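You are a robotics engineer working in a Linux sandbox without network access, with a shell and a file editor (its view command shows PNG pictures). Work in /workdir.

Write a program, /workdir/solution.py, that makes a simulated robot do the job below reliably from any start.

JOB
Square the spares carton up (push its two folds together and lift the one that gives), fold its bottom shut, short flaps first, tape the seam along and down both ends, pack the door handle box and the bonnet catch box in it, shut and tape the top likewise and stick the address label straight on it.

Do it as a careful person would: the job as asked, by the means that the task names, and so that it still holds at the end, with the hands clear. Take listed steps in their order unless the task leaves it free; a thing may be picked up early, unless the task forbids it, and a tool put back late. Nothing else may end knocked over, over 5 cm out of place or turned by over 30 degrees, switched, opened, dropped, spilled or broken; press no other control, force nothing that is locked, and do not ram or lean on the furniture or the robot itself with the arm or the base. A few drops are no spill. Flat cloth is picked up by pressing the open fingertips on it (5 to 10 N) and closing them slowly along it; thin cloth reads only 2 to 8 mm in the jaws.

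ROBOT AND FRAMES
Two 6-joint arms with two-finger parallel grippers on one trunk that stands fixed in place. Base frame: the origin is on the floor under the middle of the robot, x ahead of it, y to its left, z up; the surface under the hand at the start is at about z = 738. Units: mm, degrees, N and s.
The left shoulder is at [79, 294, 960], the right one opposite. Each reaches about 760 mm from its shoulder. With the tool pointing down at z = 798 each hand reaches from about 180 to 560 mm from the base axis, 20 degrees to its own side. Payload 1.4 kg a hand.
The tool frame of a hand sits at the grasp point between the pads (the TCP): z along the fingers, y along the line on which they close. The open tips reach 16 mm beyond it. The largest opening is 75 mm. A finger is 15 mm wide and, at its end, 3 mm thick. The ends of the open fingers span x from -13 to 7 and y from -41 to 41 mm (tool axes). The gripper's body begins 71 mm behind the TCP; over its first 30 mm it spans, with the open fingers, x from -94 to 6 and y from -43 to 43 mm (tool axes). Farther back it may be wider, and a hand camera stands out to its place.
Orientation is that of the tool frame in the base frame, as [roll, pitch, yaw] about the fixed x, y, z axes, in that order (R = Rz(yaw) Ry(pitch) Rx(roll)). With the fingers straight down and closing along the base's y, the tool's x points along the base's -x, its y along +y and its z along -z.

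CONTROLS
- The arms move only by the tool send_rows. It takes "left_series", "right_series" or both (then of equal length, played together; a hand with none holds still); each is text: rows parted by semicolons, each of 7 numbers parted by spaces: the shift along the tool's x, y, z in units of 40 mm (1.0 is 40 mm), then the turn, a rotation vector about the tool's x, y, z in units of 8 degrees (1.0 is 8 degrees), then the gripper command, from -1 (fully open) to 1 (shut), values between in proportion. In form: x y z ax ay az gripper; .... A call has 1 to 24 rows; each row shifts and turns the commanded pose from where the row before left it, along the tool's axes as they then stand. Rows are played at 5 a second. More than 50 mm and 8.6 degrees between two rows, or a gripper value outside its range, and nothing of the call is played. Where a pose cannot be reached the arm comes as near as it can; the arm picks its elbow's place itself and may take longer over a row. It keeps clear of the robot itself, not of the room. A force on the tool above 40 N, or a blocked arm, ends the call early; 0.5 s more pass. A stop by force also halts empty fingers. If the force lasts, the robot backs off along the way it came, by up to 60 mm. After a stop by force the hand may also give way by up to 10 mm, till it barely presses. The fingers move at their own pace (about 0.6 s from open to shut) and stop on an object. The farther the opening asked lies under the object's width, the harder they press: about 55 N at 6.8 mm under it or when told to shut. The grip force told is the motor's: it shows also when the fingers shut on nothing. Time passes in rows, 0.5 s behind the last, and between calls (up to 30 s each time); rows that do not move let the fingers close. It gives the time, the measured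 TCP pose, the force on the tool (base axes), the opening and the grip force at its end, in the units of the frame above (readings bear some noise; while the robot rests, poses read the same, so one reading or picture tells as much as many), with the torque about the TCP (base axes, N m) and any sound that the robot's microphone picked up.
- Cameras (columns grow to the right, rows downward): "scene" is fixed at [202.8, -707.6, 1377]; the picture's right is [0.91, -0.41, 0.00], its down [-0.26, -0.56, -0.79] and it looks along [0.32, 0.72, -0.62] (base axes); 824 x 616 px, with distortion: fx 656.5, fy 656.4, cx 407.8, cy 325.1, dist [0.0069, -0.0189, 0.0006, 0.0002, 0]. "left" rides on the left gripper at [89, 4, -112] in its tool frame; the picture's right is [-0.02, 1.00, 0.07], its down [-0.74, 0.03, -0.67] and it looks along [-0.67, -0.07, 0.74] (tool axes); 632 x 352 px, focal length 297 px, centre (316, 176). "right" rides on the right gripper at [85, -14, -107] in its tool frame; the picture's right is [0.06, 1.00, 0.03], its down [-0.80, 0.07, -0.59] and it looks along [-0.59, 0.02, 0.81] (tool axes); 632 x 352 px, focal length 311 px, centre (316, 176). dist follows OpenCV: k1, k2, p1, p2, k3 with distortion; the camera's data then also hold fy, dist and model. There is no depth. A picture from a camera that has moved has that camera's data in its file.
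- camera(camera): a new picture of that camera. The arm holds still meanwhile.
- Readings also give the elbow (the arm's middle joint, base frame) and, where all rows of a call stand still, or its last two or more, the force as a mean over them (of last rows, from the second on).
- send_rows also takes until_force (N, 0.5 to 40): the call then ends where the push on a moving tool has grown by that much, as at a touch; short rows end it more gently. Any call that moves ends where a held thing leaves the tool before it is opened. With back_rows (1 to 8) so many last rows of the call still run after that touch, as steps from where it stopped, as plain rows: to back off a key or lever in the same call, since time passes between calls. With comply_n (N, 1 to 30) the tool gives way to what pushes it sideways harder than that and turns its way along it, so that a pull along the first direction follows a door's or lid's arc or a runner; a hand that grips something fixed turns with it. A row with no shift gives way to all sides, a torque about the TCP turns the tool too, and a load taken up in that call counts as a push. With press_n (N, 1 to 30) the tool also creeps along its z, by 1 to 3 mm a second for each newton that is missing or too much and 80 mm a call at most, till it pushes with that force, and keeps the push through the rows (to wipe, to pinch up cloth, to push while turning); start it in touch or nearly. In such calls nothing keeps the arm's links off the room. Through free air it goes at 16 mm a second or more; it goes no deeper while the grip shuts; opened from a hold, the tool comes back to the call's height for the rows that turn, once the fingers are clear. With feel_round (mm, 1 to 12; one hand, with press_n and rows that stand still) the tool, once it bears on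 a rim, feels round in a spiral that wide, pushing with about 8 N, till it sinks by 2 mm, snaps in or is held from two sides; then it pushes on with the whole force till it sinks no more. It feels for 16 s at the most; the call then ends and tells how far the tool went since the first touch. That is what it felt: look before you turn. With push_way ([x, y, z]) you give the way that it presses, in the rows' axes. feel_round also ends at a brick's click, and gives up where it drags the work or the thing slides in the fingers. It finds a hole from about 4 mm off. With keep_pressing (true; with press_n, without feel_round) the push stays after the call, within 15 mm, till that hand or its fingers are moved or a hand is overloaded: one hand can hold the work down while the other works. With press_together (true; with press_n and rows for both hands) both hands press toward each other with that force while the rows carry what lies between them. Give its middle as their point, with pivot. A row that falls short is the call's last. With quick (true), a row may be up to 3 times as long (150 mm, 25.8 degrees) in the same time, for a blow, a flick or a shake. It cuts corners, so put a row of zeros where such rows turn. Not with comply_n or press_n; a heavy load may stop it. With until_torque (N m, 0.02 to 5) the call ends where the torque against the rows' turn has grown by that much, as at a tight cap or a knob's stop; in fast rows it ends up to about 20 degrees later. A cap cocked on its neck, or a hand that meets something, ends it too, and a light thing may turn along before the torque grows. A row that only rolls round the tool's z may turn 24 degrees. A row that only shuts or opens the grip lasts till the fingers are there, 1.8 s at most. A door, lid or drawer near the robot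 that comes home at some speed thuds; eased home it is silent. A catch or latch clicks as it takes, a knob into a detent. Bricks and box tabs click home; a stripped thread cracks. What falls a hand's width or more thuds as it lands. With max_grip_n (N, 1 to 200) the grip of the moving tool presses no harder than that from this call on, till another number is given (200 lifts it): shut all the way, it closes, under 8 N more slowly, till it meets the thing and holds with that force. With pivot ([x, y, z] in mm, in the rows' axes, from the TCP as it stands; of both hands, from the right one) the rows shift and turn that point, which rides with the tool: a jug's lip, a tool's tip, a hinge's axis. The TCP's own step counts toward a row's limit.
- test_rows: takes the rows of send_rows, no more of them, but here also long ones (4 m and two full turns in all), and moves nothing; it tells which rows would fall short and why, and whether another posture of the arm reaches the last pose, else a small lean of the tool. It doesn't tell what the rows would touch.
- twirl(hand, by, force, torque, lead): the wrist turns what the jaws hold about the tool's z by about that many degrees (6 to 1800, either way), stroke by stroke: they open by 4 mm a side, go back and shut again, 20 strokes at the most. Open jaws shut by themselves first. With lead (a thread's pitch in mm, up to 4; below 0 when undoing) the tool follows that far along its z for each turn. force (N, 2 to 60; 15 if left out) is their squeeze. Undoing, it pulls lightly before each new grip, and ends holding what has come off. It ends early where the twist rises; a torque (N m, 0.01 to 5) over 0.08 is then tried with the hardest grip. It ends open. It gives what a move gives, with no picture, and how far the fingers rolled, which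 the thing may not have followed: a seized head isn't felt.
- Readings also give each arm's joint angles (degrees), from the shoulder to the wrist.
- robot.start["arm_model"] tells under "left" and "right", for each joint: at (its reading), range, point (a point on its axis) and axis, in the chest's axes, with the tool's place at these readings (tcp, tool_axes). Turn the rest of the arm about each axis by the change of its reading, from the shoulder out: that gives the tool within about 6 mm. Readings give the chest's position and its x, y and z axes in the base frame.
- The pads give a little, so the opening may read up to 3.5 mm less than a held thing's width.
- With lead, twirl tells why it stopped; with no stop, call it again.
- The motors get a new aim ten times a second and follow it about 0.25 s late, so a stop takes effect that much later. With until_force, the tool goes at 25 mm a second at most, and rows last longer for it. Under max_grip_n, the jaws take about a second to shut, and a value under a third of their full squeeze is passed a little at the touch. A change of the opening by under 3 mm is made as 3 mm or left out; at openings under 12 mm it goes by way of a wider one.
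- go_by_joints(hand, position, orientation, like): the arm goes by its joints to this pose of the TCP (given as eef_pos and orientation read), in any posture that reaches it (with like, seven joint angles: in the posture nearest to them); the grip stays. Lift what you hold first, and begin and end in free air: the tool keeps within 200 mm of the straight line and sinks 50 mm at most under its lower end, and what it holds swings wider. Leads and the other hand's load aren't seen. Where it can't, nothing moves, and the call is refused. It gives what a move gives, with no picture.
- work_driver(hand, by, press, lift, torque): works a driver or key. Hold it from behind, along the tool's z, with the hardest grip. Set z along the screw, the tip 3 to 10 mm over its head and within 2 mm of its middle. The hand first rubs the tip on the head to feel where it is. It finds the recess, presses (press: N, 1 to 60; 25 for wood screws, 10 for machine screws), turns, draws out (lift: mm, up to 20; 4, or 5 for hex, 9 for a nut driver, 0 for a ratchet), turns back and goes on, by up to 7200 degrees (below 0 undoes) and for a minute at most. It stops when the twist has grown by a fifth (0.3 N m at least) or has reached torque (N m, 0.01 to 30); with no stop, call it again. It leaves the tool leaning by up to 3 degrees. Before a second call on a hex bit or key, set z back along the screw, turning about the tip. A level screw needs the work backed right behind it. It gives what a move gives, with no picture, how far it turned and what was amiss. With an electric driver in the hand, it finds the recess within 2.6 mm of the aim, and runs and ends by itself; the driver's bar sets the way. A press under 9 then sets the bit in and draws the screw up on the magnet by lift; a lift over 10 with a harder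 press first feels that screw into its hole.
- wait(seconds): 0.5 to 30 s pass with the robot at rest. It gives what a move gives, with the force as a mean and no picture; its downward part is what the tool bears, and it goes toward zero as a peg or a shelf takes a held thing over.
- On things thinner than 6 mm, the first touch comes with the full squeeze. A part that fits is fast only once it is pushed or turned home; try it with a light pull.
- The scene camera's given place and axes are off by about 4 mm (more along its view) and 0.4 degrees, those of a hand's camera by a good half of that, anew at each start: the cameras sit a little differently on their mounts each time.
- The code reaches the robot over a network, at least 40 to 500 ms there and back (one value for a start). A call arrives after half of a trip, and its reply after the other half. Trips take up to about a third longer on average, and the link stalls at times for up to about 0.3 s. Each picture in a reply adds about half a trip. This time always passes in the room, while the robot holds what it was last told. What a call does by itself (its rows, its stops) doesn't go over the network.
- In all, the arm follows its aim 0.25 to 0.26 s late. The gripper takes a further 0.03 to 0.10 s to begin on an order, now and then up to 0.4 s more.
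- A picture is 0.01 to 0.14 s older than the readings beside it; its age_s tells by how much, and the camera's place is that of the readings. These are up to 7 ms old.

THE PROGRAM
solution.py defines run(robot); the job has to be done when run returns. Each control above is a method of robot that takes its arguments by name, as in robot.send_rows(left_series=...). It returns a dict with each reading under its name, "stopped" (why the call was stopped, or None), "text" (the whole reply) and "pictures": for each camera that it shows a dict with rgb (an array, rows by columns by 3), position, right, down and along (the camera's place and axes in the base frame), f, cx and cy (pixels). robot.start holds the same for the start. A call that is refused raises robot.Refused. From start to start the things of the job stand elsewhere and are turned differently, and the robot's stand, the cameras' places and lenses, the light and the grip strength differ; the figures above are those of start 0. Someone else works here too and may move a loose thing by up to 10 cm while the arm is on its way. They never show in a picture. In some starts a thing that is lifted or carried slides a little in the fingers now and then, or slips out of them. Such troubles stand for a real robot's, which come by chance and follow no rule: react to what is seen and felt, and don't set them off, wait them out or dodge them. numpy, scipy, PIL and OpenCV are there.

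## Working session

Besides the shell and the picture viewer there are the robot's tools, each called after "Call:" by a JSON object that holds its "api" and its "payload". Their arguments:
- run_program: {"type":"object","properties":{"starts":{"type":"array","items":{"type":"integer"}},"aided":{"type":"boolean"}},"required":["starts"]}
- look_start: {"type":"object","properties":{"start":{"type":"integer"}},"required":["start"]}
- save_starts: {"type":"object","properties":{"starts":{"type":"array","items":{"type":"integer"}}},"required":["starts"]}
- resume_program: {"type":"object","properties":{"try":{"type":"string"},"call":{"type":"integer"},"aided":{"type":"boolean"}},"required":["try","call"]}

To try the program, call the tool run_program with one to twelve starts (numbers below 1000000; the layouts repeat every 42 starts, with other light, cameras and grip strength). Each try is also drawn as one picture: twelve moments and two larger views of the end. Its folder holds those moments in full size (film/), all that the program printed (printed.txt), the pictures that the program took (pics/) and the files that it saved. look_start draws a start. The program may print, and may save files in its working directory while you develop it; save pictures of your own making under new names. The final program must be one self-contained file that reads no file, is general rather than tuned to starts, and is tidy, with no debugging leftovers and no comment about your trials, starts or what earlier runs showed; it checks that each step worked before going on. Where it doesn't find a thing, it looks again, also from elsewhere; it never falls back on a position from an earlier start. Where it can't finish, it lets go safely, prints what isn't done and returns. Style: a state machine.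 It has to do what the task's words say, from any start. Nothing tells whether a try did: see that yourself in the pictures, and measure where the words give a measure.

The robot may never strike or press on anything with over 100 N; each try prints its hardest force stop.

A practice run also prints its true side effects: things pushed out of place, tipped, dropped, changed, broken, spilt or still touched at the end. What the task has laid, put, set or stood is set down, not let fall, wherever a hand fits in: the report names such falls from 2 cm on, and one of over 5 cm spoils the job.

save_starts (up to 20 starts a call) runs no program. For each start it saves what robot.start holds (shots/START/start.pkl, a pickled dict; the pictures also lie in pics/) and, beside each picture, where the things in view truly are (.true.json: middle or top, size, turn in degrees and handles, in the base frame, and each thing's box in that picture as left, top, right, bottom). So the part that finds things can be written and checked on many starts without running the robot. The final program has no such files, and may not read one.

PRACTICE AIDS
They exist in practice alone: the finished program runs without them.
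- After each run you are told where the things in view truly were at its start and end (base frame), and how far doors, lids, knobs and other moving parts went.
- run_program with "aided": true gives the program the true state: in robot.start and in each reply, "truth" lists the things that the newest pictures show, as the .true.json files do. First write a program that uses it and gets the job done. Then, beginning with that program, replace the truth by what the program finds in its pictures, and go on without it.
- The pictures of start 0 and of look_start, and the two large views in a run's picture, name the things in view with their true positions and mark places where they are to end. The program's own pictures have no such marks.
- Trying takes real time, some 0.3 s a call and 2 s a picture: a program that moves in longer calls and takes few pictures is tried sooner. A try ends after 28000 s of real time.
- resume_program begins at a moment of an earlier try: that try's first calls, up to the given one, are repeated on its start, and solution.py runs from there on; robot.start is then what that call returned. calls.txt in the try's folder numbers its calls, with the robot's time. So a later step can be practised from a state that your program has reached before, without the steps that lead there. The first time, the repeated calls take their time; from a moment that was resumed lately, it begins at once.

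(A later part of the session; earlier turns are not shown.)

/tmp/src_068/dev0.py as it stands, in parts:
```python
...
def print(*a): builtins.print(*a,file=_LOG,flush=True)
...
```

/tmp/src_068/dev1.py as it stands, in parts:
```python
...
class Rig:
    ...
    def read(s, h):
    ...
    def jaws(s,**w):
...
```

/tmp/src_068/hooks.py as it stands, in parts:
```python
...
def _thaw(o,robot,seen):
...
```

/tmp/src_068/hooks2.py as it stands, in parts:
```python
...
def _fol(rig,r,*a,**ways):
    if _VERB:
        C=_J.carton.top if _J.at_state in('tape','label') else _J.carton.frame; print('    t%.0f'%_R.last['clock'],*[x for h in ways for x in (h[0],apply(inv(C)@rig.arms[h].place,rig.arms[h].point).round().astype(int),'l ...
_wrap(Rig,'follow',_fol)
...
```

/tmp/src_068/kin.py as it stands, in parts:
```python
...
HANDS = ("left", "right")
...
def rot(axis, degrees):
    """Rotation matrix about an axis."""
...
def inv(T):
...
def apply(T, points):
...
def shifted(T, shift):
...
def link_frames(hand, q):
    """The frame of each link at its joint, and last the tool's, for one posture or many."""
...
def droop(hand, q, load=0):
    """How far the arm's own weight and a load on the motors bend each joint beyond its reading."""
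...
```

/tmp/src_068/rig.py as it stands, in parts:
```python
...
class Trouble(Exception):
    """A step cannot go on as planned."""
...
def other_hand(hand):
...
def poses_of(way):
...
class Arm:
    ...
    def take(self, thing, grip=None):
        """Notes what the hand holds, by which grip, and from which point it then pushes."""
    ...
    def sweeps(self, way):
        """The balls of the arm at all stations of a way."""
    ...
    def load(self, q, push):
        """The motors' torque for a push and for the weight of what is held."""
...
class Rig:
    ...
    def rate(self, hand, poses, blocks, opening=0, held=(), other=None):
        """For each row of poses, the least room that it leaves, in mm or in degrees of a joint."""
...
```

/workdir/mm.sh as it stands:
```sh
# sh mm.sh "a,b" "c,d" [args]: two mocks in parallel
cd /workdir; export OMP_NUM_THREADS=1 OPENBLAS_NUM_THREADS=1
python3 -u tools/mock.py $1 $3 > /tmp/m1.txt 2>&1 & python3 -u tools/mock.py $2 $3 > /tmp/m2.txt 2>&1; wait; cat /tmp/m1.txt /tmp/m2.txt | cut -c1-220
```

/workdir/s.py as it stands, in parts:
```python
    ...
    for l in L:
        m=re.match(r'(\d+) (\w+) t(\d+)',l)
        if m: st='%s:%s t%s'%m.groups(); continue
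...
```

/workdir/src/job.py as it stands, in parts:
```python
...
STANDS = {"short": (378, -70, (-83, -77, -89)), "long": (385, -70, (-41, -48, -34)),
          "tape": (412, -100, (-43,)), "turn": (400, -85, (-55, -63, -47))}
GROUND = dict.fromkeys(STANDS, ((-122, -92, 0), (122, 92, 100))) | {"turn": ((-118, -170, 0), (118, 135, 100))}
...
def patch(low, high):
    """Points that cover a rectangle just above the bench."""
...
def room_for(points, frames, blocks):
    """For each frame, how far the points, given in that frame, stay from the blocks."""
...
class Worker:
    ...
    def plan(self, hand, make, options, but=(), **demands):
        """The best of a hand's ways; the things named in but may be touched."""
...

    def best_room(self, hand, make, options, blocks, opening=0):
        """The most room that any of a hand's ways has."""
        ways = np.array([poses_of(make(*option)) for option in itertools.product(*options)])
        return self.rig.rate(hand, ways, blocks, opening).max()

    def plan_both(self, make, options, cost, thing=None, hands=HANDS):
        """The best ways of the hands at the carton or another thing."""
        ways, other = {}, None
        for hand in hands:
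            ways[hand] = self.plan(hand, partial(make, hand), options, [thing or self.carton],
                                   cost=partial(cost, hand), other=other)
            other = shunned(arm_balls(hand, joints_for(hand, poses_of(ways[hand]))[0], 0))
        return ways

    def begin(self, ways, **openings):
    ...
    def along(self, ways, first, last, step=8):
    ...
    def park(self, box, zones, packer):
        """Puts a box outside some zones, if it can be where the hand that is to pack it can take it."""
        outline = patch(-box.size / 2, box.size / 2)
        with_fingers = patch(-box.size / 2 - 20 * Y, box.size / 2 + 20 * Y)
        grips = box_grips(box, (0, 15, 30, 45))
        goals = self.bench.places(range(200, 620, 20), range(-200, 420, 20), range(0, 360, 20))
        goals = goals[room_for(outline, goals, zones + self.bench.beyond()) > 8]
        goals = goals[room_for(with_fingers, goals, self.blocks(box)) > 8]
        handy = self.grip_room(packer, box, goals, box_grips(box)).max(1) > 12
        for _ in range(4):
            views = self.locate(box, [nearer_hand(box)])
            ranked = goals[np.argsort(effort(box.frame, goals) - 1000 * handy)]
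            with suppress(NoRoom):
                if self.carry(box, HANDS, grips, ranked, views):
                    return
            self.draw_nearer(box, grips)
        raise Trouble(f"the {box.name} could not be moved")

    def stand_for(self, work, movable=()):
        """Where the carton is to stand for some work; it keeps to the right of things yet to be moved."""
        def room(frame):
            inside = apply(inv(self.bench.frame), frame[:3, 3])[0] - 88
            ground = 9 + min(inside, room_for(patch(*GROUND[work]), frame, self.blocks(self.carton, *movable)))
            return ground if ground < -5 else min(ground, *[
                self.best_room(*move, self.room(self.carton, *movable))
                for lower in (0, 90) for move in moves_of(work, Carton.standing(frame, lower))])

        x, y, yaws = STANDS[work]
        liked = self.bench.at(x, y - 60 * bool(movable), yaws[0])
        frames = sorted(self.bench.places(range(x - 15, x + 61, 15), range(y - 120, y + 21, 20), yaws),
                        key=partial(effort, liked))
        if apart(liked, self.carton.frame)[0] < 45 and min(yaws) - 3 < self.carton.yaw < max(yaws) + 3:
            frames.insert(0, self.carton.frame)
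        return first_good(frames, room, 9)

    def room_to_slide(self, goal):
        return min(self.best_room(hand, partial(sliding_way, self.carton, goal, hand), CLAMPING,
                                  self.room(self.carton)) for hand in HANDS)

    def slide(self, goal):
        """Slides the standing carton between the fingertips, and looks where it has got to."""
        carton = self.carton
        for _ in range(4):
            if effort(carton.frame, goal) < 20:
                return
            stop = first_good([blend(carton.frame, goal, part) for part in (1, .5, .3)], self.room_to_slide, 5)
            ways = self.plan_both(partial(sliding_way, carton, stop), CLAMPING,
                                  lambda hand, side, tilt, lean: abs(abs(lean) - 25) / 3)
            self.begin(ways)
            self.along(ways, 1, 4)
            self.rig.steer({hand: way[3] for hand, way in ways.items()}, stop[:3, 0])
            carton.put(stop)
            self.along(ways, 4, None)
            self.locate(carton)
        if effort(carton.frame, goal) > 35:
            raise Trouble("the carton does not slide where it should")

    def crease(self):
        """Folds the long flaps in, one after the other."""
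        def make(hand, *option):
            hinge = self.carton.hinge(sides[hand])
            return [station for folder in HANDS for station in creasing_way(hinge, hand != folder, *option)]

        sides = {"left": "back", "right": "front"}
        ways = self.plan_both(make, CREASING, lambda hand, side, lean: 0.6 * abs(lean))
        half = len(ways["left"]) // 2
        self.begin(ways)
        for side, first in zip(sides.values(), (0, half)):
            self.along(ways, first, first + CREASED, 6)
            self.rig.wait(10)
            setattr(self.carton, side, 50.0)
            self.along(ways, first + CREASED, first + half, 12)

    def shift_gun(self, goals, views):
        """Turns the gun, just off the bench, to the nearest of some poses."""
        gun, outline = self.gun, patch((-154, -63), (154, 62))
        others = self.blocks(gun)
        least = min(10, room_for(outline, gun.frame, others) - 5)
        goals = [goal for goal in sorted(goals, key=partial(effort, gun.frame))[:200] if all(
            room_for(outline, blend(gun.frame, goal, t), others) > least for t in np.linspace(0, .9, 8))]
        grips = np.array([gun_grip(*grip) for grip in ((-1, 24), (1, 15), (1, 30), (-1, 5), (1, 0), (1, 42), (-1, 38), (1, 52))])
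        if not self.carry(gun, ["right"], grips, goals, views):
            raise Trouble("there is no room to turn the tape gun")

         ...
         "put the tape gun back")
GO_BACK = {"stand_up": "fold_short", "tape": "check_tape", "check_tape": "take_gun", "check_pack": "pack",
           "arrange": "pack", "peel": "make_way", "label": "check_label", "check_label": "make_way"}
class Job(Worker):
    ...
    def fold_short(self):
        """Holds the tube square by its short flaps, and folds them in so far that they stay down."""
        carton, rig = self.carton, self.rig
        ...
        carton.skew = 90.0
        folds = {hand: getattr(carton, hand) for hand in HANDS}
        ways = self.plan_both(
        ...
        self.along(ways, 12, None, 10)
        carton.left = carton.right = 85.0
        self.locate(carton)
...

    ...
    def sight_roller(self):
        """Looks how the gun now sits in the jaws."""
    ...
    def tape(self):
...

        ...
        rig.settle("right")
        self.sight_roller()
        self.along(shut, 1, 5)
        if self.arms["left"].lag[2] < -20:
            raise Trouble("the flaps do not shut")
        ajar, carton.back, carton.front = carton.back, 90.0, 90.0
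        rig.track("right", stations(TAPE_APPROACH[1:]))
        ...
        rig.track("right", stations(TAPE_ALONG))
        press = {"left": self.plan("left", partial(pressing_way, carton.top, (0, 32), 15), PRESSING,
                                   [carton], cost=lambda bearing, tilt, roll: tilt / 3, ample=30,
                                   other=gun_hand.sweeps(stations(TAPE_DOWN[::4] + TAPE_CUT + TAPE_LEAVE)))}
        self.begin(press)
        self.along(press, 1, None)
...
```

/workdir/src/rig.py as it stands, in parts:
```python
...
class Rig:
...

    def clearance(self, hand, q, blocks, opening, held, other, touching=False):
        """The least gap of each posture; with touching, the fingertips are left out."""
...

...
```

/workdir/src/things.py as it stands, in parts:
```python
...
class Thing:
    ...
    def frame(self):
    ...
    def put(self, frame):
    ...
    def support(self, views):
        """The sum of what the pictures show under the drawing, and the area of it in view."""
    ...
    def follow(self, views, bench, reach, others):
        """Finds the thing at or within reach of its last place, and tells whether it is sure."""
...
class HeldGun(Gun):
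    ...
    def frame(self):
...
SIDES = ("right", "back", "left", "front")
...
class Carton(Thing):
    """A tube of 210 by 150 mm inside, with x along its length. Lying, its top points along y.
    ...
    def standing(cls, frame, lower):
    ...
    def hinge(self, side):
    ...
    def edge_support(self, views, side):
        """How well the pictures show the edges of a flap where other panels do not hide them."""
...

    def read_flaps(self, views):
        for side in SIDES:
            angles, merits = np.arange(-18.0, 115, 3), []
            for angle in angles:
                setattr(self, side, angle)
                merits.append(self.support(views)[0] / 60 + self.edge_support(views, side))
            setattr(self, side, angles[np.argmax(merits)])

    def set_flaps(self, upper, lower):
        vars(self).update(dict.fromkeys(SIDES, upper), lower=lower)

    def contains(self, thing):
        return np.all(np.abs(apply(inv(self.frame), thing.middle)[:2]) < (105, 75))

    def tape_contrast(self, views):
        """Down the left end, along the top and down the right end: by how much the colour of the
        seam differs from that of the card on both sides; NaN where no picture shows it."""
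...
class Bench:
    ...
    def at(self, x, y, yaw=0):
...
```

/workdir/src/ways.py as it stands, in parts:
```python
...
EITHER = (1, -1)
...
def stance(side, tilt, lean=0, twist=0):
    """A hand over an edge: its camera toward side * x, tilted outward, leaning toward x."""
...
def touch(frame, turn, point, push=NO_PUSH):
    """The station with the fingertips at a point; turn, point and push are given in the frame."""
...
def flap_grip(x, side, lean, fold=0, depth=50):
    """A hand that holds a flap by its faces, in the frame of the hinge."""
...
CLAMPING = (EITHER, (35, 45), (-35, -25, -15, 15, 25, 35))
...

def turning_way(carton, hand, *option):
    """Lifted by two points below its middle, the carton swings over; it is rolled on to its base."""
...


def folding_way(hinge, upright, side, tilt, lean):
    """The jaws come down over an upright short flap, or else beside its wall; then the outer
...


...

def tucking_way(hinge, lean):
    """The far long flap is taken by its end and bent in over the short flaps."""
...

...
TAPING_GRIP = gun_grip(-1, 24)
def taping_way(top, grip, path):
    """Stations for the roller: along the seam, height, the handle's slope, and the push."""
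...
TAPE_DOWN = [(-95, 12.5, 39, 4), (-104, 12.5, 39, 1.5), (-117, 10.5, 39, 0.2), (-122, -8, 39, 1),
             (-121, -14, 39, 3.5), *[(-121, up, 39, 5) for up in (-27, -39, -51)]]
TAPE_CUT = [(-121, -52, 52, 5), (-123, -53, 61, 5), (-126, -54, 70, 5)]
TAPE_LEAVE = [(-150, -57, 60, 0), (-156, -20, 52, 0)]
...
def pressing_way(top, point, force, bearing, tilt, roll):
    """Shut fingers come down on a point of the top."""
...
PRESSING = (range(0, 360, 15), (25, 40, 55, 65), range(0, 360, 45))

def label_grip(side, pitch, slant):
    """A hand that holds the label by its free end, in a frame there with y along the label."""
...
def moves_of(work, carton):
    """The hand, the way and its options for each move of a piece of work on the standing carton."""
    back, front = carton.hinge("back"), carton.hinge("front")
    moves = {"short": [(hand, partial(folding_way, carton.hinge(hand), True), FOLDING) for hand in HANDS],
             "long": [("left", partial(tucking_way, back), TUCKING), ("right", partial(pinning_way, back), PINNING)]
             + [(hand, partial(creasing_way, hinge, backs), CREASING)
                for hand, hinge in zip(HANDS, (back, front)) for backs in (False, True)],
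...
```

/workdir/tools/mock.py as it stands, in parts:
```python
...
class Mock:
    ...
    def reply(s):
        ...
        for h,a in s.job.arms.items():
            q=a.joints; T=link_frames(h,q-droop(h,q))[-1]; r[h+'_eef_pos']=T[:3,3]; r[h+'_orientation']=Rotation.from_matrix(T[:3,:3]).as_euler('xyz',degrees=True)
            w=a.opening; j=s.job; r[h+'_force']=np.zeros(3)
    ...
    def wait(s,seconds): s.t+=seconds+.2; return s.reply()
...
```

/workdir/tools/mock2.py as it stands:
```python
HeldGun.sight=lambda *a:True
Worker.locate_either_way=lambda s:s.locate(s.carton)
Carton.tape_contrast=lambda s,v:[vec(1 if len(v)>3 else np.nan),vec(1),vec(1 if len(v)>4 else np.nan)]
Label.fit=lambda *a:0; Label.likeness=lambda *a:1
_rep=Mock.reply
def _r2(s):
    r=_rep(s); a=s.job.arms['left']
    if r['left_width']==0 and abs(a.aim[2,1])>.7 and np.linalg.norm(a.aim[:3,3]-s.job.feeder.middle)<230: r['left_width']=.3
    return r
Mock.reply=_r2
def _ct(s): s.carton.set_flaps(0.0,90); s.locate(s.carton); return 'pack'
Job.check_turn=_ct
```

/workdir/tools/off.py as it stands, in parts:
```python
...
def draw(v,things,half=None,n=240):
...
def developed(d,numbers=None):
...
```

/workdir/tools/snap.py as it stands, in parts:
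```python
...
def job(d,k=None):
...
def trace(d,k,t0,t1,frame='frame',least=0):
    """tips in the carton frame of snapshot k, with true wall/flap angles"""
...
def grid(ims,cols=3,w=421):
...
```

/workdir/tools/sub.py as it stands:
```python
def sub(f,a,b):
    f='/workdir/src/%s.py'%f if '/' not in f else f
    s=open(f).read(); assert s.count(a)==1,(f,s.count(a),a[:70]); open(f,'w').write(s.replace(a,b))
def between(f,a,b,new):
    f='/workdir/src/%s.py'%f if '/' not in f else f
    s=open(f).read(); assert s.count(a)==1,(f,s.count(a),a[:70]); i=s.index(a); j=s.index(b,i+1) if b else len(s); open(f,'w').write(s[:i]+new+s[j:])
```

```bash
cd /workdir && cat > /tmp/e.py <<'E'
exec(open('/workdir/tools/sub.py').read())
between('ways','def folding_way','def tucking_way','''def flap_push(angle, rest, force):
    """The push, in the hinge's frame, that bends a flap from its rest to an angle."""
    return -force * np.clip((angle - rest + 4) / 24, 0, 1) * rot(X, min(angle, 130)) @ Y


def folding_way(hinge, rest, side, tilt, lean):
    """The jaws come down over an upright short flap, or else beside its wall. The outer finger
    pushes the flap far into the carton; then the hand goes back, and down beside the wall."""
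    def beside(*places):
        return [touch(hinge, stance(side, tilt, lean), (36 * side, *place)) for place in places]

    held = hinge @ flap_grip(36 * side, side, lean, -tilt, 62)
    inward = -0.7 * tilt * hinge[:3, 1]
    way = [shifted(held, inward + 52 * Z), shifted(held, inward), held]
    if rest > UPRIGHT:
        way = beside((40, 90), (40, -18), (24, -18))
    for a, force in ((-8, 0), (20, 5), (35, 5), (50, 5), (70, 5), (90, 5), (115, 5), (135, 5), (148, 6),
                     (120, 3), (90, 0), (50, 0), (10, 0)):
        point = rot(X, a) @ (36 * side, 5, 56) - rot(X, -tilt) @ Y * FOLDING_OPENING / 2
        way.append(touch(hinge, stance(side, tilt, np.interp(a, (0, 90), (lean, 3 * side))), point,
                         flap_push(a, rest, force)))
    return way + beside((40, 50), (40, -18), (24, -18))


FOLDING = (EITHER, (16, 21), (0, 12, -12, 24, -24))
FOLDING_OPENING, UPRIGHT = 36, 20


def creasing_way(hinge, rest, backs, side, lean):
    """One hand pushes a long flap in, while the other backs the opposite wall."""
    path = [((0, 30, 55),)] + [(rot(X, a) @ (0, 7, 55), flap_push(a, rest, 9.5 if a == 90 else 6.5))
                               for a in (0, 20, 35, 50, 62, 75, 90)]
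    path += [((0, -50, 30),), ((0, -30, 55),), ((0, 30, 55),)]
    if backs:
        path = [((0, max(point[1], 7), -15),) for point, *_ in path]
    return [touch(hinge, stance(side, 35, lean), *station) for station in path]


CREASING = (EITHER, range(-30, 31, 5))


''')
sub('ways','partial(folding_way, carton.hinge(hand), True)','partial(folding_way, carton.hinge(hand), 0)')
sub('ways','partial(creasing_way, hinge, backs)','partial(creasing_way, hinge, 0, backs)')
sub('ways','''def turning_way''','''SLIDING = (EITHER, (22, 35, 45), (-45, -35, -25, -15, 15, 25, 35, 45))


def turning_way''')
sub('ways','''def label_grip(''','''def steadying_way(top, *option):
    return pressing_way(top, (-15, 45), 15, *option)


def label_grip(''')
sub('rig','    def clearance(self','''    def bend(self, hand, stroke, inward):
        """One hand bends a flap along a stroke, and the other holds against it. Early in the
        stroke, both push harder till they have come as near to each other as they should."""
        def push_to(stations, extra=0):
            self.follow(6, 5, **{hand: [(T, push + extra * inward) for T, push in stations],
                                 holder.hand: [(hold, -(push @ inward + extra) * inward) for _, push in stations]})

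        pusher, holder = self.arms[hand], self.arms[other_hand(hand)]
        hold, more = holder.aim, 0
        push_to(stroke[:1])
        for station in stroke[1:4]:
            for _ in range(5):
                push_to([station], more)
                lag = (pusher.lag - holder.lag + 0.8 * pusher.push) @ inward
                more += np.clip(0.08 * lag, -1.5, 1.5)
                if lag < 7:
                    break
            else:
                raise Trouble("a flap does not give")
        push_to(stroke[4:])

    def clearance(self''')
between('job','    def crease(self):','    def shift_gun','''    def crease(self):
        """Folds the long flaps in, one after the other."""
        def make(hand, *option):
            flap = carton.hinge(sides[hand]), getattr(carton, sides[hand])
            return [station for folder in HANDS for station in creasing_way(*flap, hand != folder, *option)]

        carton, sides = self.carton, {"left": "back", "right": "front"}
        ways = self.plan_both(make, CREASING, lambda hand, side, lean: 0.6 * abs(lean))
        self.begin(ways)
        for (hand, side), first in zip(sides.items(), (0, 12)):
            self.along(ways, first, first + 2)
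            self.rig.bend(hand, ways[hand][first + 1:first + 9], -carton.hinge(side)[:3, 1])
            self.rig.wait(10)
            setattr(carton, side, 50.0)
            self.along(ways, first + 9, first + 12, 12)

''')
between('job','        folds = {hand: getattr(carton, hand) for hand in HANDS}','        carton.left = carton.right = 85.0','''        rests = {hand: getattr(carton, hand) for hand in HANDS}
        gripping = [hand for hand in HANDS if rests[hand] <= UPRIGHT]
        first, second = sorted(HANDS, key=lambda hand: max(rests[hand], UPRIGHT))
        ways = self.plan_both(lambda hand, *option: folding_way(carton.hinge(hand), rests[hand], *option),
                              FOLDING, lambda hand, side, tilt, lean: tilt + abs(lean) / 3)
        self.begin(ways, **{hand: 60 if hand in gripping else FOLDING_OPENING for hand in HANDS})
        self.along(ways, 1, 3)
        rig.jaws(**{hand: 0 if hand in gripping else FOLDING_OPENING for hand in HANDS})
        for hand, end, between in ((first, 10, ways[first][13:]), (second, 8, ways[first][17:13:-1])):
            rig.jaws(**{hand: FOLDING_OPENING})
            rig.bend(hand, ways[hand][3:end], -carton.hinge(hand)[:3, 1])
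            rig.follow(12, **{first: between})
        self.along(ways, 7, 12)
        rig.wait(14)
        self.along(ways, 12, 16, 10)
''')
sub('job','''partial(sliding_way, self.carton, goal, hand), CLAMPING,''','''partial(sliding_way, self.carton, goal, hand), SLIDING,''')
sub('job','''partial(sliding_way, carton, stop), CLAMPING,
                                  lambda hand, side, tilt, lean: abs(abs(lean) - 25) / 3)''','''partial(sliding_way, carton, stop), SLIDING,
                                  lambda hand, side, tilt, lean: abs(abs(lean) - 25) / 3 + 9 * (tilt < 30))''')
between('job','    def best_room(self','    def plan_both','''    def best_room(self, hand, make, options, blocks, opening=0, other=None):
        """The most room that any of a hand's ways has."""
        ways = np.array([poses_of(make(*option)) for option in itertools.product(*options)])
        return self.rig.rate(hand, ways, blocks, opening, other=other).max()

''')
between('job','    def stand_for(self','        x, y, yaws = STANDS[work]','''    def gun_sweep(self, top, grip):
        """The balls of the right arm and the gun on their way down the carton's near end."""
        arm = copy.copy(self.arms["right"])
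        arm.take(self.gun, grip)
        return arm.sweeps(taping_way(top, grip, TAPE_DOWN[::4] + TAPE_CUT + TAPE_LEAVE))

    def stand_for(self, work, movable=()):
        """Where the carton is to stand for some work; it keeps to the right of things yet to be moved."""
        def room(frame):
            blocks = self.room(self.carton, *movable)
            inside = apply(inv(self.bench.frame), frame[:3, 3])[0] - 88
            least = 9 + min(inside, room_for(patch(*GROUND[work]), frame, self.blocks(self.carton, *movable)))
            for carton in (Carton.standing(frame, 0), Carton.standing(frame, 90)):
                if least > -5:
                    least = min(least, *[self.best_room(*move, blocks) for move in moves_of(work, carton)])
                if least > -5 and work == "tape":
                    least = min(least, self.best_room("left", partial(steadying_way, carton.top), PRESSING,
                                                      blocks, 0, self.gun_sweep(carton.top, TAPING_GRIP)))
            return least

''')
between('job','''        press = {"left": self.plan("left", partial(pressing_way, carton.top, (0, 32)''','        self.begin(press)','')
sub('job','''        self.sight_roller()
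        self.along(shut, 1, 5)''','''        self.sight_roller()
        press = {"left": self.plan("left", partial(steadying_way, carton.top), PRESSING, [carton], ample=30,
                                   cost=lambda bearing, tilt, roll: tilt / 3,
                                   other=self.gun_sweep(carton.top, gun_hand.grip))}
        self.along(shut, 1, 5)''')
E
python3 /tmp/e.py; cat > /tmp/t.py <<'E'
exec(open('/workdir/tools/snap.py').read())
print(len(creasing_way(np.eye(4),0,False,1,0)),len(folding_way(np.eye(4),0,1,16,0)))
J=job('069_start15$',13); c=J.carton
L,V=developed('069_start15$',[100,101,102]); V=list(V.values())
def tot(): return c.support(V)[0]/60+sum(c.edge_support(V,s) for s in SIDES)
print([getattr(c,s) for s in SIDES],tot())
I=[draw(v,[c]) for v in V]
for init in ((0,0,0,0),(90,0,90,0),(90,52,90,52)):
    vars(c).update(zip(SIDES,init)); c.read_flaps(V); print(init,[getattr(c,s) for s in SIDES],tot())
grid(I)
E
python3 /tmp/t.py | sed 's/np.float64//g'
```

```text
11 19
[(114.0), (54.0), (9.0), (78.0)] 960.1216008583117
(0, 0, 0, 0) [(90.0), (54.0), (90.0), (3.0)] 979.2200533360774
(90, 0, 90, 0) [(90.0), (54.0), (90.0), (3.0)] 979.2200533360774
(90, 52, 90, 52) [(114.0), (54.0), (9.0), (78.0)] 960.1216008583117
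```

View /workdir/v/a.png

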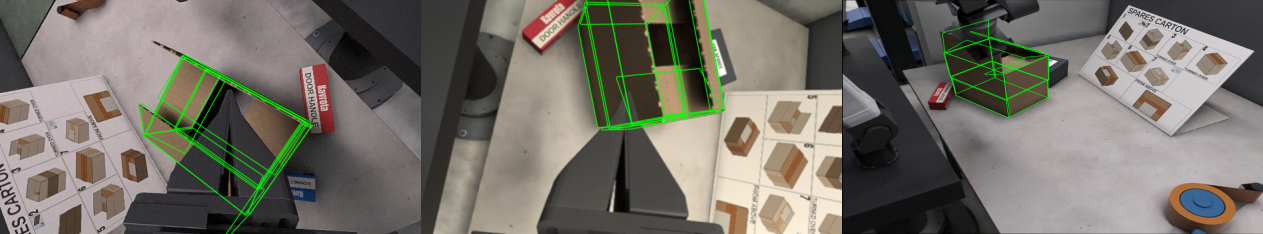

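```bash
cd /workdir && python3 - <<'E'
exec(open('/workdir/tools/sub.py').read())
sub('job','zip(sides.values(), (0, 12))' if False else 'zip(sides.items(), (0, 12))','zip(sides.items(), (0, len(ways["left"]) // 2))')
sub('job','first + 1:first + 9]','first + 1:first + 8]')
sub('job','first + 9, first + 12, 12)','first + 8, first + 11, 12)')
sub('/workdir/src/hooks2.py',"C=_J.carton.top if _J.at_state in('tape','label')","C=_J.carton.top if _J.at_state in('tape','label','fold_short','fold_long')")
E
cat > /tmp/t.py <<'E'
exec(open('/workdir/tools/snap.py').read())
import re
for d in sorted(glob.glob('runs/06[89]*')):
    d=d[5:]; txt=open('runs/%s/out.txt'%d).read().split('\n'); items=[]
    for a,b in zip(txt,txt[1:]):
        m=re.match(r'  see carton #(\d+).* rblf (\S+ \S+ \S+ \S+) \d',a); n=re.match(r'(\d+) (\w+) t',b)
        if m and n and n[2] not in('lay_out','square','stand_up'): items.append((int(n[1]),int(m[1]),m[2]))
    if not items: continue
    L=pickle.load(open('runs/%s/log.pkl'%d,'rb')); N=0
    V=developed(d+'$',[p-i for k,p,_ in items for i in (2,1,0)])[1]
    for k,p,tr in items:
        c=_thaw(L['snaps'][k][2],None,{}).carton; W=[V[p-i] for i in (2,1,0)]
        if c.lying: continue
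        R=[]; N+=1
        for i in (0,1):
            if i: c.set_flaps(0.,c.lower)
            c.read_flaps(W); R.append(([int(getattr(c,s)) for s in SIDES],round(c.support(W)[0]/60+sum(c.edge_support(W,s) for s in SIDES),1)))
        if np.abs(np.subtract(R[0][0],R[1][0])).max()>9: print(d,k,tr,R[0][0],R[1][0],'gain %.1f'%(R[1][1]-R[0][1]))
    print(d,N,end='; ')
E
(timeout 560 python3 /tmp/t.py > /tmp/o.txt 2>&1 &) ; python3 tools/mock.py 33,12 s=turn; python3 mk.py v s=take_gun m=0 r='069_start12':6; sleep 100; cat /tmp/o.txt
```

```text
33 FAIL fold_short 5 Trouble('a flap does not give') fold_short:592 bend:272
12 FAIL fold_long 6 Trouble('a flap does not give') fold_long:622 crease:337 bend:272
resume 069_start12 fold_short 368.5 call ['239', '368.5', 's', 'wait']
068_start1 17 90/91 54/53 90/90 51/53 [90, 54, 93, 51] [90, 54, 78, 51] gain -4.1
068_start1 4; 068_start3 12 84/87 3/-4 93/91 -6/1 [87, 3, 93, -6] [99, 3, 93, -6] gain -1.7
068_start3 17 108/90 111/90 108/90 108/90 [111, 96, 114, 99] [105, 96, 96, 99] gain -0.5
068_start3 8; 068_start33 0; 068_start5 15 93/90 99/90 96/90 102/90 [102, 108, 114, 108] [66, 90, 90, 93] gain -18.9
068_start5 32 114/90 108/90 108/90 108/90 [114, 108, 114, 105] [39, 78, 102, 108] gain -24.1
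068_start5 11; 069_start12 5; 069_start15 13 114/90 54/53 9/91 78/1 [114, 54, 9, 78] [90, 54, 90, 3] gain 19.1
069_start15 6; 069_start22 5; 069_start24 5; 069_start33 14 87/91 90/90 90/90 87/90 [93, 96, 102, 99] [84, 108, 78, 90] gain -15.4
069_start33 16 87/91 90/90 87/90 90/90 [105, 96, 99, 102] [87, 108, 78, 96] gain -21.4
069_start33 6; 069_start6 5; 
```

```bash
cd /workdir && python3 - <<'E'
exec(open('/workdir/tools/sub.py').read())
between('things','    def read_flaps(self','    def set_flaps','''    def read_flaps(self, views):
        """Fits the flaps one by one, once from where they are taken to be and once from upright."""
        def merit(side, angle):
            setattr(self, side, angle)
            return self.support(views)[0] / 60 + self.edge_support(views, side)

        readings = []
        for _ in range(2):
            for side in SIDES:
                setattr(self, side, max(np.arange(-18.0, 115, 3), key=partial(merit, side)))
            edges = sum(self.edge_support(views, side) for side in SIDES)
            readings.append((self.support(views)[0] / 60 + edges, [getattr(self, side) for side in SIDES]))
            self.set_flaps(0.0, self.lower)
        vars(self).update(zip(SIDES, max(readings)[1]))

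''')
sub('/workdir/tools/mock.py',"T=link_frames(h,q-droop(h,q))[-1];","T=shifted(link_frames(h,q-droop(h,q,a.load(q,a.push)))[-1],0.5*a.push);")
E
python3 mk.py v s=take_gun m=0 r='069_start12':6; (nohup sh mm.sh 33,12,42,45,46,47,50,51,53,54,55,56,57,58,59,60,61,63 64,65,67,68,69,70,72,73,74,75,77,79,80,81,82,48,66 > /tmp/all.txt 2>&1 &)
```

```text
resume 069_start12 fold_short 368.5 call ['239', '368.5', 's', 'wait']
```

Call:
{"api": "resume_program", "payload": {"try": "069_start12", "call": 239, "aided": true}}

```text
start 12: the program ran to its end; ended at 391 s after 14 calls; force stops 0; side effects: parcel left bottom is still touched; parcel right bottom is still touched; picture: runs/070_start12/film.png
truly, at the start (base frame, mm): spares carton middle [335.0, -171.0, 744.0], turned -123.0 degrees; door handle box middle [697.0, 36.0, 762.0], turned -107.0 degrees; spares carton inside top [298.0, -147.0, 821.0], turned -123.0 degrees; bonnet catch box middle [459.0, 1.0, 763.0], turned 107.0 degrees; address label middle [679.0, -119.0, 818.0], turned -146.0 degrees; spares carton left wall middle [352.0, -146.0, 751.0], turned to 2.0 degrees (shut 90.0, open 0.0); spares carton left top flap middle [423.0, -193.0, 751.0], turned to 0.0 degrees (shut 90.0, open 0.0); spares carton front top flap middle [410.0, -220.0, 744.0], turned to 0.0 degrees (shut 90.0, open 0.0); spares carton back wall middle [253.0, -296.0, 753.0], turned to 178.0 degrees (shut 90.0, open 0.0); spares carton left bottom flap middle [281.0, -99.0, 751.0], turned to 0.0 degrees (shut 90.0, open 0.0); spares carton front bottom flap middle [261.0, -122.0, 744.0], turned to 0.0 degrees (shut 90.0, open 0.0); spares carton back top flap middle [327.0, -345.0, 753.0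], turned to 0.0 degrees (shut 90.0, open 0.0); spares carton back bottom flap middle [179.0, -247.0, 753.0], turned to 0.0 degrees (shut 90.0, open 0.0); spares carton right top flap middle [307.0, -368.0, 747.0], turned to -0.0 degrees (shut 90.0, open 0.0); blue tape gun middle [188.0, -523.0, 771.0], turned -12.0 degrees; label feeder middle [693.0, -141.0, 780.0], turned -146.0 degrees
truly, at the end (base frame, mm): spares carton middle [292.0, -78.0, 881.0], turned -81.0 degrees; door handle box middle [697.0, 36.0, 762.0], turned -107.0 degrees; spares carton inside top [368.0, -71.0, 925.0], turned -81.0 degrees; bonnet catch box middle [512.0, 49.0, 763.0], turned 99.0 degrees; address label middle [679.0, -119.0, 818.0], turned -146.0 degrees; spares carton left bottom flap middle [353.0, 18.0, 976.0], turned to 13.6 degrees (shut 90.0, open 0.0); spares carton right bottom flap middle [388.0, -189.0, 950.0], turned to -11.1 degrees (shut 90.0, open 0.0); spares carton front bottom flap middle [293.0, -89.0, 969.0], turned to 0.1 degrees (shut 90.0, open 0.0); spares carton left wall middle [350.0, 37.0, 894.0], turned to 88.8 degrees (shut 90.0, open 0.0); spares carton right wall middle [385.0, -172.0, 867.0], turned to 88.8 degrees (shut 90.0, open 0.0); spares carton back bottom flap middle [448.0, -67.0, 969.0], turned to -3.5 degrees (shut 90.0, open 0.0); spares carton back wall middle [444.0, -56.0, 881.0], turned to 91.2 degrees (shut 90.0, open 0.0); spares carton left top flap middle [349.0, 48.0, 810.0], turned to 0.0 degrees (shut 90.0, open 0.0); spares carton right top flap middle [383.0, -161.0, 783.0], turned to -0.0 degrees (shut 90.0, open 0.0); spares carton front top flap middle [291.0, -67.0, 793.0], turned to 1.0 degrees (shut 90.0,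 open 0.0); spares carton back top flap middle [441.0, -45.0, 793.0], turned to 1.6 degrees (shut 90.0, open 0.0)
truly, parts that move: spares carton left wall turns from 90 (shut) to 0 (open) degrees: 2 at the start, 2 to 135 on the way, 88.8 at the end; spares carton left top flap turns from 90 (shut) to 0 (open) degrees: 0 at the start, 0 to 0 on the way, 0 at the end; spares carton front top flap turns from 90 (shut) to 0 (open) degrees: 0 at the start, 0 to 2.8 on the way, 1 at the end; spares carton back wall turns from 90 (shut) to 0 (open) degrees: 178 at the start, 45 to 178 on the way, 91.2 at the end; spares carton left bottom flap turns from 90 (shut) to 0 (open) degrees: 0 at the start, -15 to 13.6 on the way, 13.6 at the end; spares carton front bottom flap turns from 90 (shut) to 0 (open) degrees: 0 at the start, 0 to 0.1 on the way, 0.1 at the end; spares carton back top flap turns from 90 (shut) to 0 (open) degrees: 0 at the start, 0 to 2.7 on the way, 1.6 at the end; spares carton back bottom flap turns from 90 (shut) to 0 (open) degrees: 0 at the start, -18.3 to 0 on the way, -3.5 at the end
```

```bash
cd /workdir && cut -c1-150 runs/070_start12/out.txt; python3 - <<'E'
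exec(open('/workdir/tools/snap.py').read())
trace('070',0,380,400,'top')
print(os.listdir('runs/070_start12/film'))
im=cv2.imread('runs/070_start12/film.png'); print(im.shape); h=im.shape[0]; cv2.imwrite('v/a.png',cv2.resize(im[int(h*.6):],None,fx=.6,fy=.6,interpolation=cv2.INTER_AREA))
E
```

```text
0 fold_short t370 cpu0
    choose left (-1, 16, 0)
    choose right (1, 21, 12)
    t381 l [-118  -35   36] lag [-2  2  0] w60 r [122 -31  37] lag [ 2  1 -1] w60 bb-4
    t384 l [-100  -38   54] lag [ 0  2 -1] w36 r [124 -30  37] lag [ 0  1 -1] w2 bb-4
    t387 l [-79 -39  52] lag [6 3 0] w36 r [125 -32  35] lag [-2  2  1] w2 bb-4 lb9
    t388 l [-78 -39  53] lag [ 5  3 -1] w36 r [125 -32  35] lag [-2  2  1] w2 bb-4 lb10
    t388 l [-77 -39  53] lag [ 4  3 -1] w36 r [125 -32  35] lag [-2  2  1] w2 bb-4 lb11
    t389 l [-76 -39  53] lag [ 3  3 -1] w36 r [125 -32  35] lag [-2  2  1] w2 bb-4 lb12
    t390 l [-75 -39  53] lag [ 2  3 -1] w36 r [126 -32  35] lag [-2  2  1] w3 bb-4 lb14
come_home: a flap does not give
1 recover t391 cpu1
Not done: fold the bottom; tape the bottom; pack the door handle box; pack the bonnet catch box; fold the top; tape the top; stick the label on straig
380.6 l9 [-118  -35   36] F[1 1 1] r9 [123 -30  37] F[0 0 0] lw89 bb-4  
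381.7 l1 [-118  -36   37] F[1 0 0] r1 [124 -30  37] F[1 1 0] lb-15 lw89 bb-4  
382.7 l1 [-116  -34   37] F[1 0 0] lb-2 lw89 bb-4  
384.3 l5 [-100  -38   54] F[-1 -1  0] r5 [125 -30  37] F[0 0 0] lw89 bb-4  T[6 0]
386.7 l9 [-77 -39  52] F[-6 -2  1] r9 [125 -32  36] F[6 0 2] lb9 lw89 bb-4  T[7 0]
387.5 l1 [-76 -39  53] F[-5  1  5] r1 [124 -32  36] F[ 5  2 -1] lb10 lw89 bb-4  T[7 0]
388.3 l1 [-75 -38  53] F[-6  0  4] r1 [124 -32  36] F[ 5 -1  0] lb11 lw89 bb-4  T[7 0]
389.2 l1 [-74 -39  53] F[-8 -1  3] r1 [124 -32  35] F[7 0 3] lb12 lw89 bb-4  T[7 0]
390.1 l1 [-73 -39  54] F[-8  0  2] r1 [124 -32  36] F[ 8 -1  2] lb14 lw89 bb-4  T[7 0]
['08_222s.png', '04_87s.png', '03_59s.png', '06_139s.png', '07_165s.png', '11_391s.png', '00_0s.png', '01_18s.png', '05_110s.png', '10_336s.png', '02_43s.png', '09_262s.png']
(1000, 1280, 3)
```

View /workdir/v/a.png

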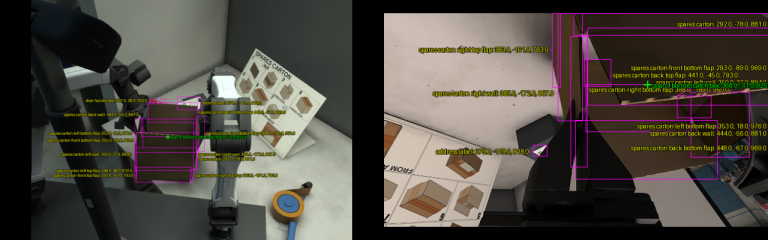

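```bash
cd /workdir && cat /tmp/m1.txt /tmp/m2.txt | cut -c1-170; pkill -f mock.py; python3 - <<'E'
exec(open('/workdir/tools/sub.py').read())
sub('ways','def folding_way(hinge, rest, side, tilt, lean):','def folding_way(carton, hand, side, tilt, lean):')
sub('ways','''    held = hinge @ flap_grip(36 * side, side, lean, -tilt, 62)
    inward = -0.7 * tilt * hinge[:3, 1]
''','''    hinge, rest, askew = carton.hinge(hand), getattr(carton, hand), tilt * (hand == "left")
    held = hinge @ flap_grip(36 * side, side, lean, -askew, 62)
    inward = -0.7 * askew * hinge[:3, 1]
''')
sub('ways','partial(folding_way, carton.hinge(hand), 0)','partial(folding_way, carton, hand)')
sub('job','''self.plan_both(lambda hand, *option: folding_way(carton.hinge(hand), rests[hand], *option),
                              FOLDING, lambda''','''self.plan_both(partial(folding_way, carton), FOLDING,
                              lambda''')
between('rig','            for _ in range(5):\n                push_to([station], more)','        push_to(stroke[4:])','''            for _ in range(4):
                push_to([station], more)
                lag = (pusher.lag - holder.lag) @ inward
                more += np.clip(0.08 * (lag + 2), -1.5, 1.5)
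                if lag < 5:
                    break
            if lag > 15:
                raise Trouble("a flap does not give")
''')
E
cat > /tmp/t.py <<'E'
exec(open('/workdir/tools/snap.py').read())
J=job('069_start12$',6); c=J.carton
for xy in ((363,-70),(378,-70),(408,-70),(438,-70),(378,-150),(408,-130)):
    c.put(J.bench.at(*xy,-83)); print(xy,[round(J.best_room(h,partial(folding_way,c,h),FOLDING,J.room(c))) for h in HANDS])
E
python3 /tmp/t.py; python3 mk.py v s=take_gun m=0 r='069_start12':6; (nohup sh mm.sh 33,12,42,45,46,47,50,51,53,54,55,56,57,58,59,60,61,63 64,65,67,68,69,70,72,73,74,75,77,79,80,81,82,48,66 > /tmp/all.txt 2>&1 &)
```

```text
33 ok None t1454 calls 675 pics 109 cpu 108 lay_outs 2
12 ok None t1337 calls 623 pics 102 cpu 43 lay_outs 2
42 ok None t1243 calls 568 pics 92 cpu 38 lay_outs 1
45 ok None t1375 calls 635 pics 105 cpu 54 lay_outs 2
46 ok None t1368 calls 643 pics 110 cpu 51 lay_outs 3
47 ok None t1336 calls 614 pics 105 cpu 50 lay_outs 2
50 ok None t1300 calls 606 pics 100 cpu 42 lay_outs 2
51 ok None t1279 calls 588 pics 98 cpu 41 lay_outs 2
64 ok None t1346 calls 635 pics 104 cpu 73 lay_outs 2
65 ok None t1401 calls 637 pics 107 cpu 68 lay_outs 2
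67 ok None t1324 calls 615 pics 101 cpu 48 lay_outs 2
68 ok None t1278 calls 594 pics 97 cpu 51 lay_outs 2
69 ok None t1367 calls 636 pics 103 cpu 45 lay_outs 1
70 ok None t1298 calls 593 pics 99 cpu 41 lay_outs 2
72 ok None t1262 calls 586 pics 94 cpu 38 lay_outs 1
73 ok None t1244 calls 569 pics 92 cpu 43 lay_outs 1
74 ok None t1340 calls 618 pics 103 cpu 62 lay_outs 2
(363, -70) [39, 26]
(378, -70) [38, 27]
(408, -70) [35, 27]
(438, -70) [31, 26]
(378, -150) [32, 27]
(408, -130) [30, 27]
resume 069_start12 fold_short 368.5 call ['239', '368.5', 's', 'wait']
```

Call:
{"api": "resume_program", "payload": {"try": "069_start12", "call": 239, "aided": true}}

```text
start 12: the program ran to its end; ended at 603 s after 101 calls; force stops 0; side effects: none; picture: runs/071_start12/film.png
truly, at the start (base frame, mm): spares carton middle [335.0, -171.0, 744.0], turned -123.0 degrees; door handle box middle [697.0, 36.0, 762.0], turned -107.0 degrees; spares carton inside top [298.0, -147.0, 821.0], turned -123.0 degrees; bonnet catch box middle [459.0, 1.0, 763.0], turned 107.0 degrees; address label middle [679.0, -119.0, 818.0], turned -146.0 degrees; spares carton left wall middle [352.0, -146.0, 751.0], turned to 2.0 degrees (shut 90.0, open 0.0); spares carton left top flap middle [423.0, -193.0, 751.0], turned to 0.0 degrees (shut 90.0, open 0.0); spares carton front top flap middle [410.0, -220.0, 744.0], turned to 0.0 degrees (shut 90.0, open 0.0); spares carton back wall middle [253.0, -296.0, 753.0], turned to 178.0 degrees (shut 90.0, open 0.0); spares carton left bottom flap middle [281.0, -99.0, 751.0], turned to 0.0 degrees (shut 90.0, open 0.0); spares carton front bottom flap middle [261.0, -122.0, 744.0], turned to 0.0 degrees (shut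 90.0, open 0.0); spares carton back top flap middle [327.0, -345.0, 753.0], turned to 0.0 degrees (shut 90.0, open 0.0); spares carton back bottom flap middle [179.0, -247.0, 753.0], turned to 0.0 degrees (shut 90.0, open 0.0); spares carton right top flap middle [307.0, -368.0, 747.0], turned to -0.0 degrees (shut 90.0, open 0.0); blue tape gun middle [188.0, -523.0, 771.0], turned -12.0 degrees; label feeder middle [693.0, -141.0, 780.0], turned -146.0 degrees
truly, at the end (base frame, mm): spares carton middle [337.0, -133.0, 869.0], turned -41.0 degrees; door handle box middle [697.0, 36.0, 762.0], turned -107.0 degrees; spares carton inside top [387.0, -74.0, 914.0], turned -41.0 degrees; bonnet catch box middle [512.0, 49.0, 763.0], turned 99.0 degrees; address label middle [679.0, -119.0, 818.0], turned -146.0 degrees; spares carton front bottom flap middle [357.0, -110.0, 943.0], turned to 53.1 degrees (shut 90.0, open 0.0); spares carton back bottom flap middle [422.0, -44.0, 943.0], turned to 52.9 degrees (shut 90.0, open 0.0); spares carton left bottom flap middle [336.0, -33.0, 916.0], turned to 90.2 degrees (shut 90.0, open 0.0); spares carton right bottom flap middle [442.0, -120.0, 917.0], turned to 88.8 degrees (shut 90.0, open 0.0); spares carton left wall middle [308.0, -7.0, 869.0], turned to 87.4 degrees (shut 90.0, open 0.0); spares carton back wall middle [442.0, -20.0, 869.0], turned to 92.6 degrees (shut 90.0, open 0.0); spares carton front top flap middle [337.0, -133.0, 780.0], turned to -0.4 degrees (shut 90.0, open 0.0); spares carton left top flap middle [308.0, -7.0, 784.0], turned to 0.0 degrees (shut 90.0, open 0.0); spares carton back top flap middle [441.0, -21.0, 780.0], turned to 1.5 degrees (shut 90.0, open 0.0); spares carton right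 top flap middle [470.0, -146.0, 784.0], turned to -0.0 degrees (shut 90.0, open 0.0)
truly, parts that move: spares carton left wall turns from 90 (shut) to 0 (open) degrees: 2 at the start, 2 to 89.4 on the way, 87.4 at the end; spares carton left top flap turns from 90 (shut) to 0 (open) degrees: 0 at the start, 0 to 0 on the way, 0 at the end; spares carton front top flap turns from 90 (shut) to 0 (open) degrees: 0 at the start, -1.9 to 1.7 on the way, -0.4 at the end; spares carton back wall turns from 90 (shut) to 0 (open) degrees: 178 at the start, 90.6 to 178 on the way, 92.6 at the end; spares carton left bottom flap turns from 90 (shut) to 0 (open) degrees: 0 at the start, -12.2 to 149.6 on the way, 90.2 at the end; spares carton front bottom flap turns from 90 (shut) to 0 (open) degrees: 0 at the start, -16.7 to 90.3 on the way, 53.1 at the end; spares carton back top flap turns from 90 (shut) to 0 (open) degrees: 0 at the start, -0.9 to 3.4 on the way, 1.5 at the end; spares carton back bottom flap turns from 90 (shut) to 0 (open) degrees: 0 at the start, -3.5 to 90.3 on the way, 52.9 at the end
```

```bash
cd /workdir && sed 's/  */ /g; s/ w[0-9]*//g; s/\[ /[/g' runs/071_start12/out.txt | cut -c1-150
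```

```text
0 fold_short t370 cpu0
 choose left (-1, 16, 0)
 choose right (1, 21, 12)
 t381 l [-117 -35 36] lag [-3 2 0] r [106 -31 39] lag [1 1 1] bb-4
 t385 l [-100 -38 54] lag [0 2 -1] r [106 -32 39] lag [1 2 1] bb-4 rb-2
 t387 l [-75 -39 51] lag [2 3 1] r [108 -31 37] lag [-1 1 2] bb-4 lb20
 t388 l [-62 -39 45] lag [2 3 1] r [108 -31 37] lag [-1 1 2] bb-4 lb36
 t390 l [-51 -39 36] lag [3 3 1] r [108 -30 37] lag [-1 1 2] bb-4 lb52
 t393 l [-46 -38 -26] lag [11 2 5] r [108 -30 39] lag [-2 0 1] bb-4 lb130
 t400 l [-130 -38 -24] lag [1 2 -1] bb-4 lb67
 t403 r [100 -37 53] lag [1 1 1] l [-130 -38 -24] lag [1 2 -1] bb-4 lb67
 t405 r [77 -38 52] lag [-3 2 2] l [-127 -37 -23] lag [-2 1 -2] bb-4 lb67 rb20
 t406 r [64 -37 45] lag [-4 1 3] l [-127 -37 -23] lag [-2 1 -2] bb-4 lb67 rb37
 t407 r [55 -38 35] lag [-7 2 4] l [-126 -37 -23] lag [-3 1 -2] bb-4 lb67 rb52
 t409 r [46 -38 18] lag [-9 2 5] l [-127 -37 -23] lag [-2 1 -2] bb-4 lb67 rb73
 t413 l [-48 -38 39] lag [0 2 -1] bb-4 lb67 rb73
 t418 l [-56 -35 -43] lag [2 -1 -4] r [58 -39 -42] lag [-3 3 -4] bb-4 lb150 rb145
 t437 l [-80 -36 53] lag [-3 0 1] r [81 -35 54] lag [2 -1 1] bb-4
 see carton #3 (364 -69 -83) err [2 0 0] -0.4 skew 87/88 rblf 84/87 -6/-4 87/90 0/0 0.88
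1 fold_long t448 cpu4
 choose left (-1, 35, 25)
 choose right (1, 35, 35)
 t458 l [-78 -49 -31] lag [-1 -5 -3] r [93 94 -37] lag [-8 1 3] bb-4
 t459 l [-79 -53 -31] lag [-1 -5 -3] r [87 97 -37] lag [-7 -1 3] bb-4
 t460 l [-79 -55 -31] lag [-2 -5 -3] r [85 98 -36] lag [-6 -3 2] bb-4
 t463 l [-135 -3 -34] lag [-1 3 0] r [133 -1 -33] lag [3 1 -1] bb-4
 see carton #6 (385 -71 -40) err [1 0 0] -0.6 skew 87/87 rblf 84/87 -3/-4 93/90 0/0 0.91
 choose left (-60,)
 choose right (18,)
 t486 l [-64 76 47] lag [1 0 0] r [8 -29 26] lag [1 2 0] bb-4
 t489 r [6 -31 -12] lag [3 4 4] lb100 rb101
 t493 l [-61 27 30] lag [-2 4 -8] bb58 fb-17 lb101 rb101
 t505 l [-61 44 41] lag [-2 4 -2] bb36 fb-6 lb100 rb100
 t508 l [-113 29 65] lag [-2 1 -1] r [8 -27 102] lag [2 0 -1] bb33 fb-6
 see carton #9 (383 -77 -40) err [1 0 0] -0.7 skew 88/88 rblf 87/88 33/33 96/90 -6/-6 0.77
 choose left (-1, -25)
 choose right (1, 0)
 t534 l [4 81 52] lag [-1 1 0] r [-6 -85 -20] lag [3 3 1] bb33 fb-6
 t535 l [4 81 52] lag [-1 1 0] r [-6 -85 -20] lag [3 3 1] bb33 fb-6
 t537 l [4 62 51] lag [-1 1 0] r [-6 -85 -20] lag [3 3 1] bb33 fb-6
 t538 l [3 48 45] lag [0 1 0] r [-4 -82 -18] lag [1 0 -1] bb39 fb-6
 t540 l [3 35 33] lag [1 2 4] r [-4 -81 -18] lag [1 0 -1] bb58 fb-6
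 t544 l [3 25 7] lag [1 -5 -3] r [-5 -83 -18] lag [1 1 0] fb-6
 t558 l [5 101 54] lag [-2 4 -3] r [-4 -104 -19] lag [1 -1 0] bb53 fb-6
 t561 l [4 86 -19] lag [-1 -4 1] r [-1 -76 57] lag [-2 -6 -6] bb53
 t563 r [-1 -76 57] lag [-2 -6 -6] l [4 84 -18] lag [-1 -2 0] bb53
 t564 r [-3 -62 53] lag [0 -1 -3] l [4 81 -18] lag [-1 1 0] bb53 fb18
 t565 r [-5 -58 38] lag [2 9 7] l [4 83 -19] lag [-1 -1 0] bb53 bt3 fb24
 t566 r [-5 -58 38] lag [2 9 7] l [4 84 -19] lag [-1 -2 0] bb53 bt3 fb24
 t567 r [-5 -56 39] lag [2 7 7] l [4 83 -19] lag [-1 -1 0] bb53 fb27
 t568 r [-6 -55 39] lag [2 6 6] l [4 82 -19] lag [-1 0 0] bb53 fb29
 t569 r [-6 -46 29] lag [3 9 8] l [4 82 -19] lag [-1 0 0] bb53 fb46
 t570 r [-6 -46 29] lag [3 8 8] l [4 82 -18] lag [-1 0 0] bb53 fb48
 t571 r [-6 -45 28] lag [3 7 10] l [4 81 -19] lag [-1 1 0] bb53 fb51
 t572 r [-6 -44 27] lag [3 7 10] l [4 80 -18] lag [-1 2 0] bb53 fb53
 t576 r [-6 -29 3] lag [3 9 0] l [4 85 -20] lag [-1 -3 2] bb53 bt3
 t590 l [4 102 -16] lag [-1 2 -2] r [-4 -103 53] lag [1 -2 -1] bb53 fb53
 see carton #12 (384 -75 -41) err [0 -1 0] -1.0 skew 88/87 rblf 84/89 51/53 93/90 54/53 0.87
2 take_gun t603 cpu18
Not done: tape the bottom; pack the door handle box; pack the bonnet catch box; fold the top; tape the top; stick the label on straight; put the tape 
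```

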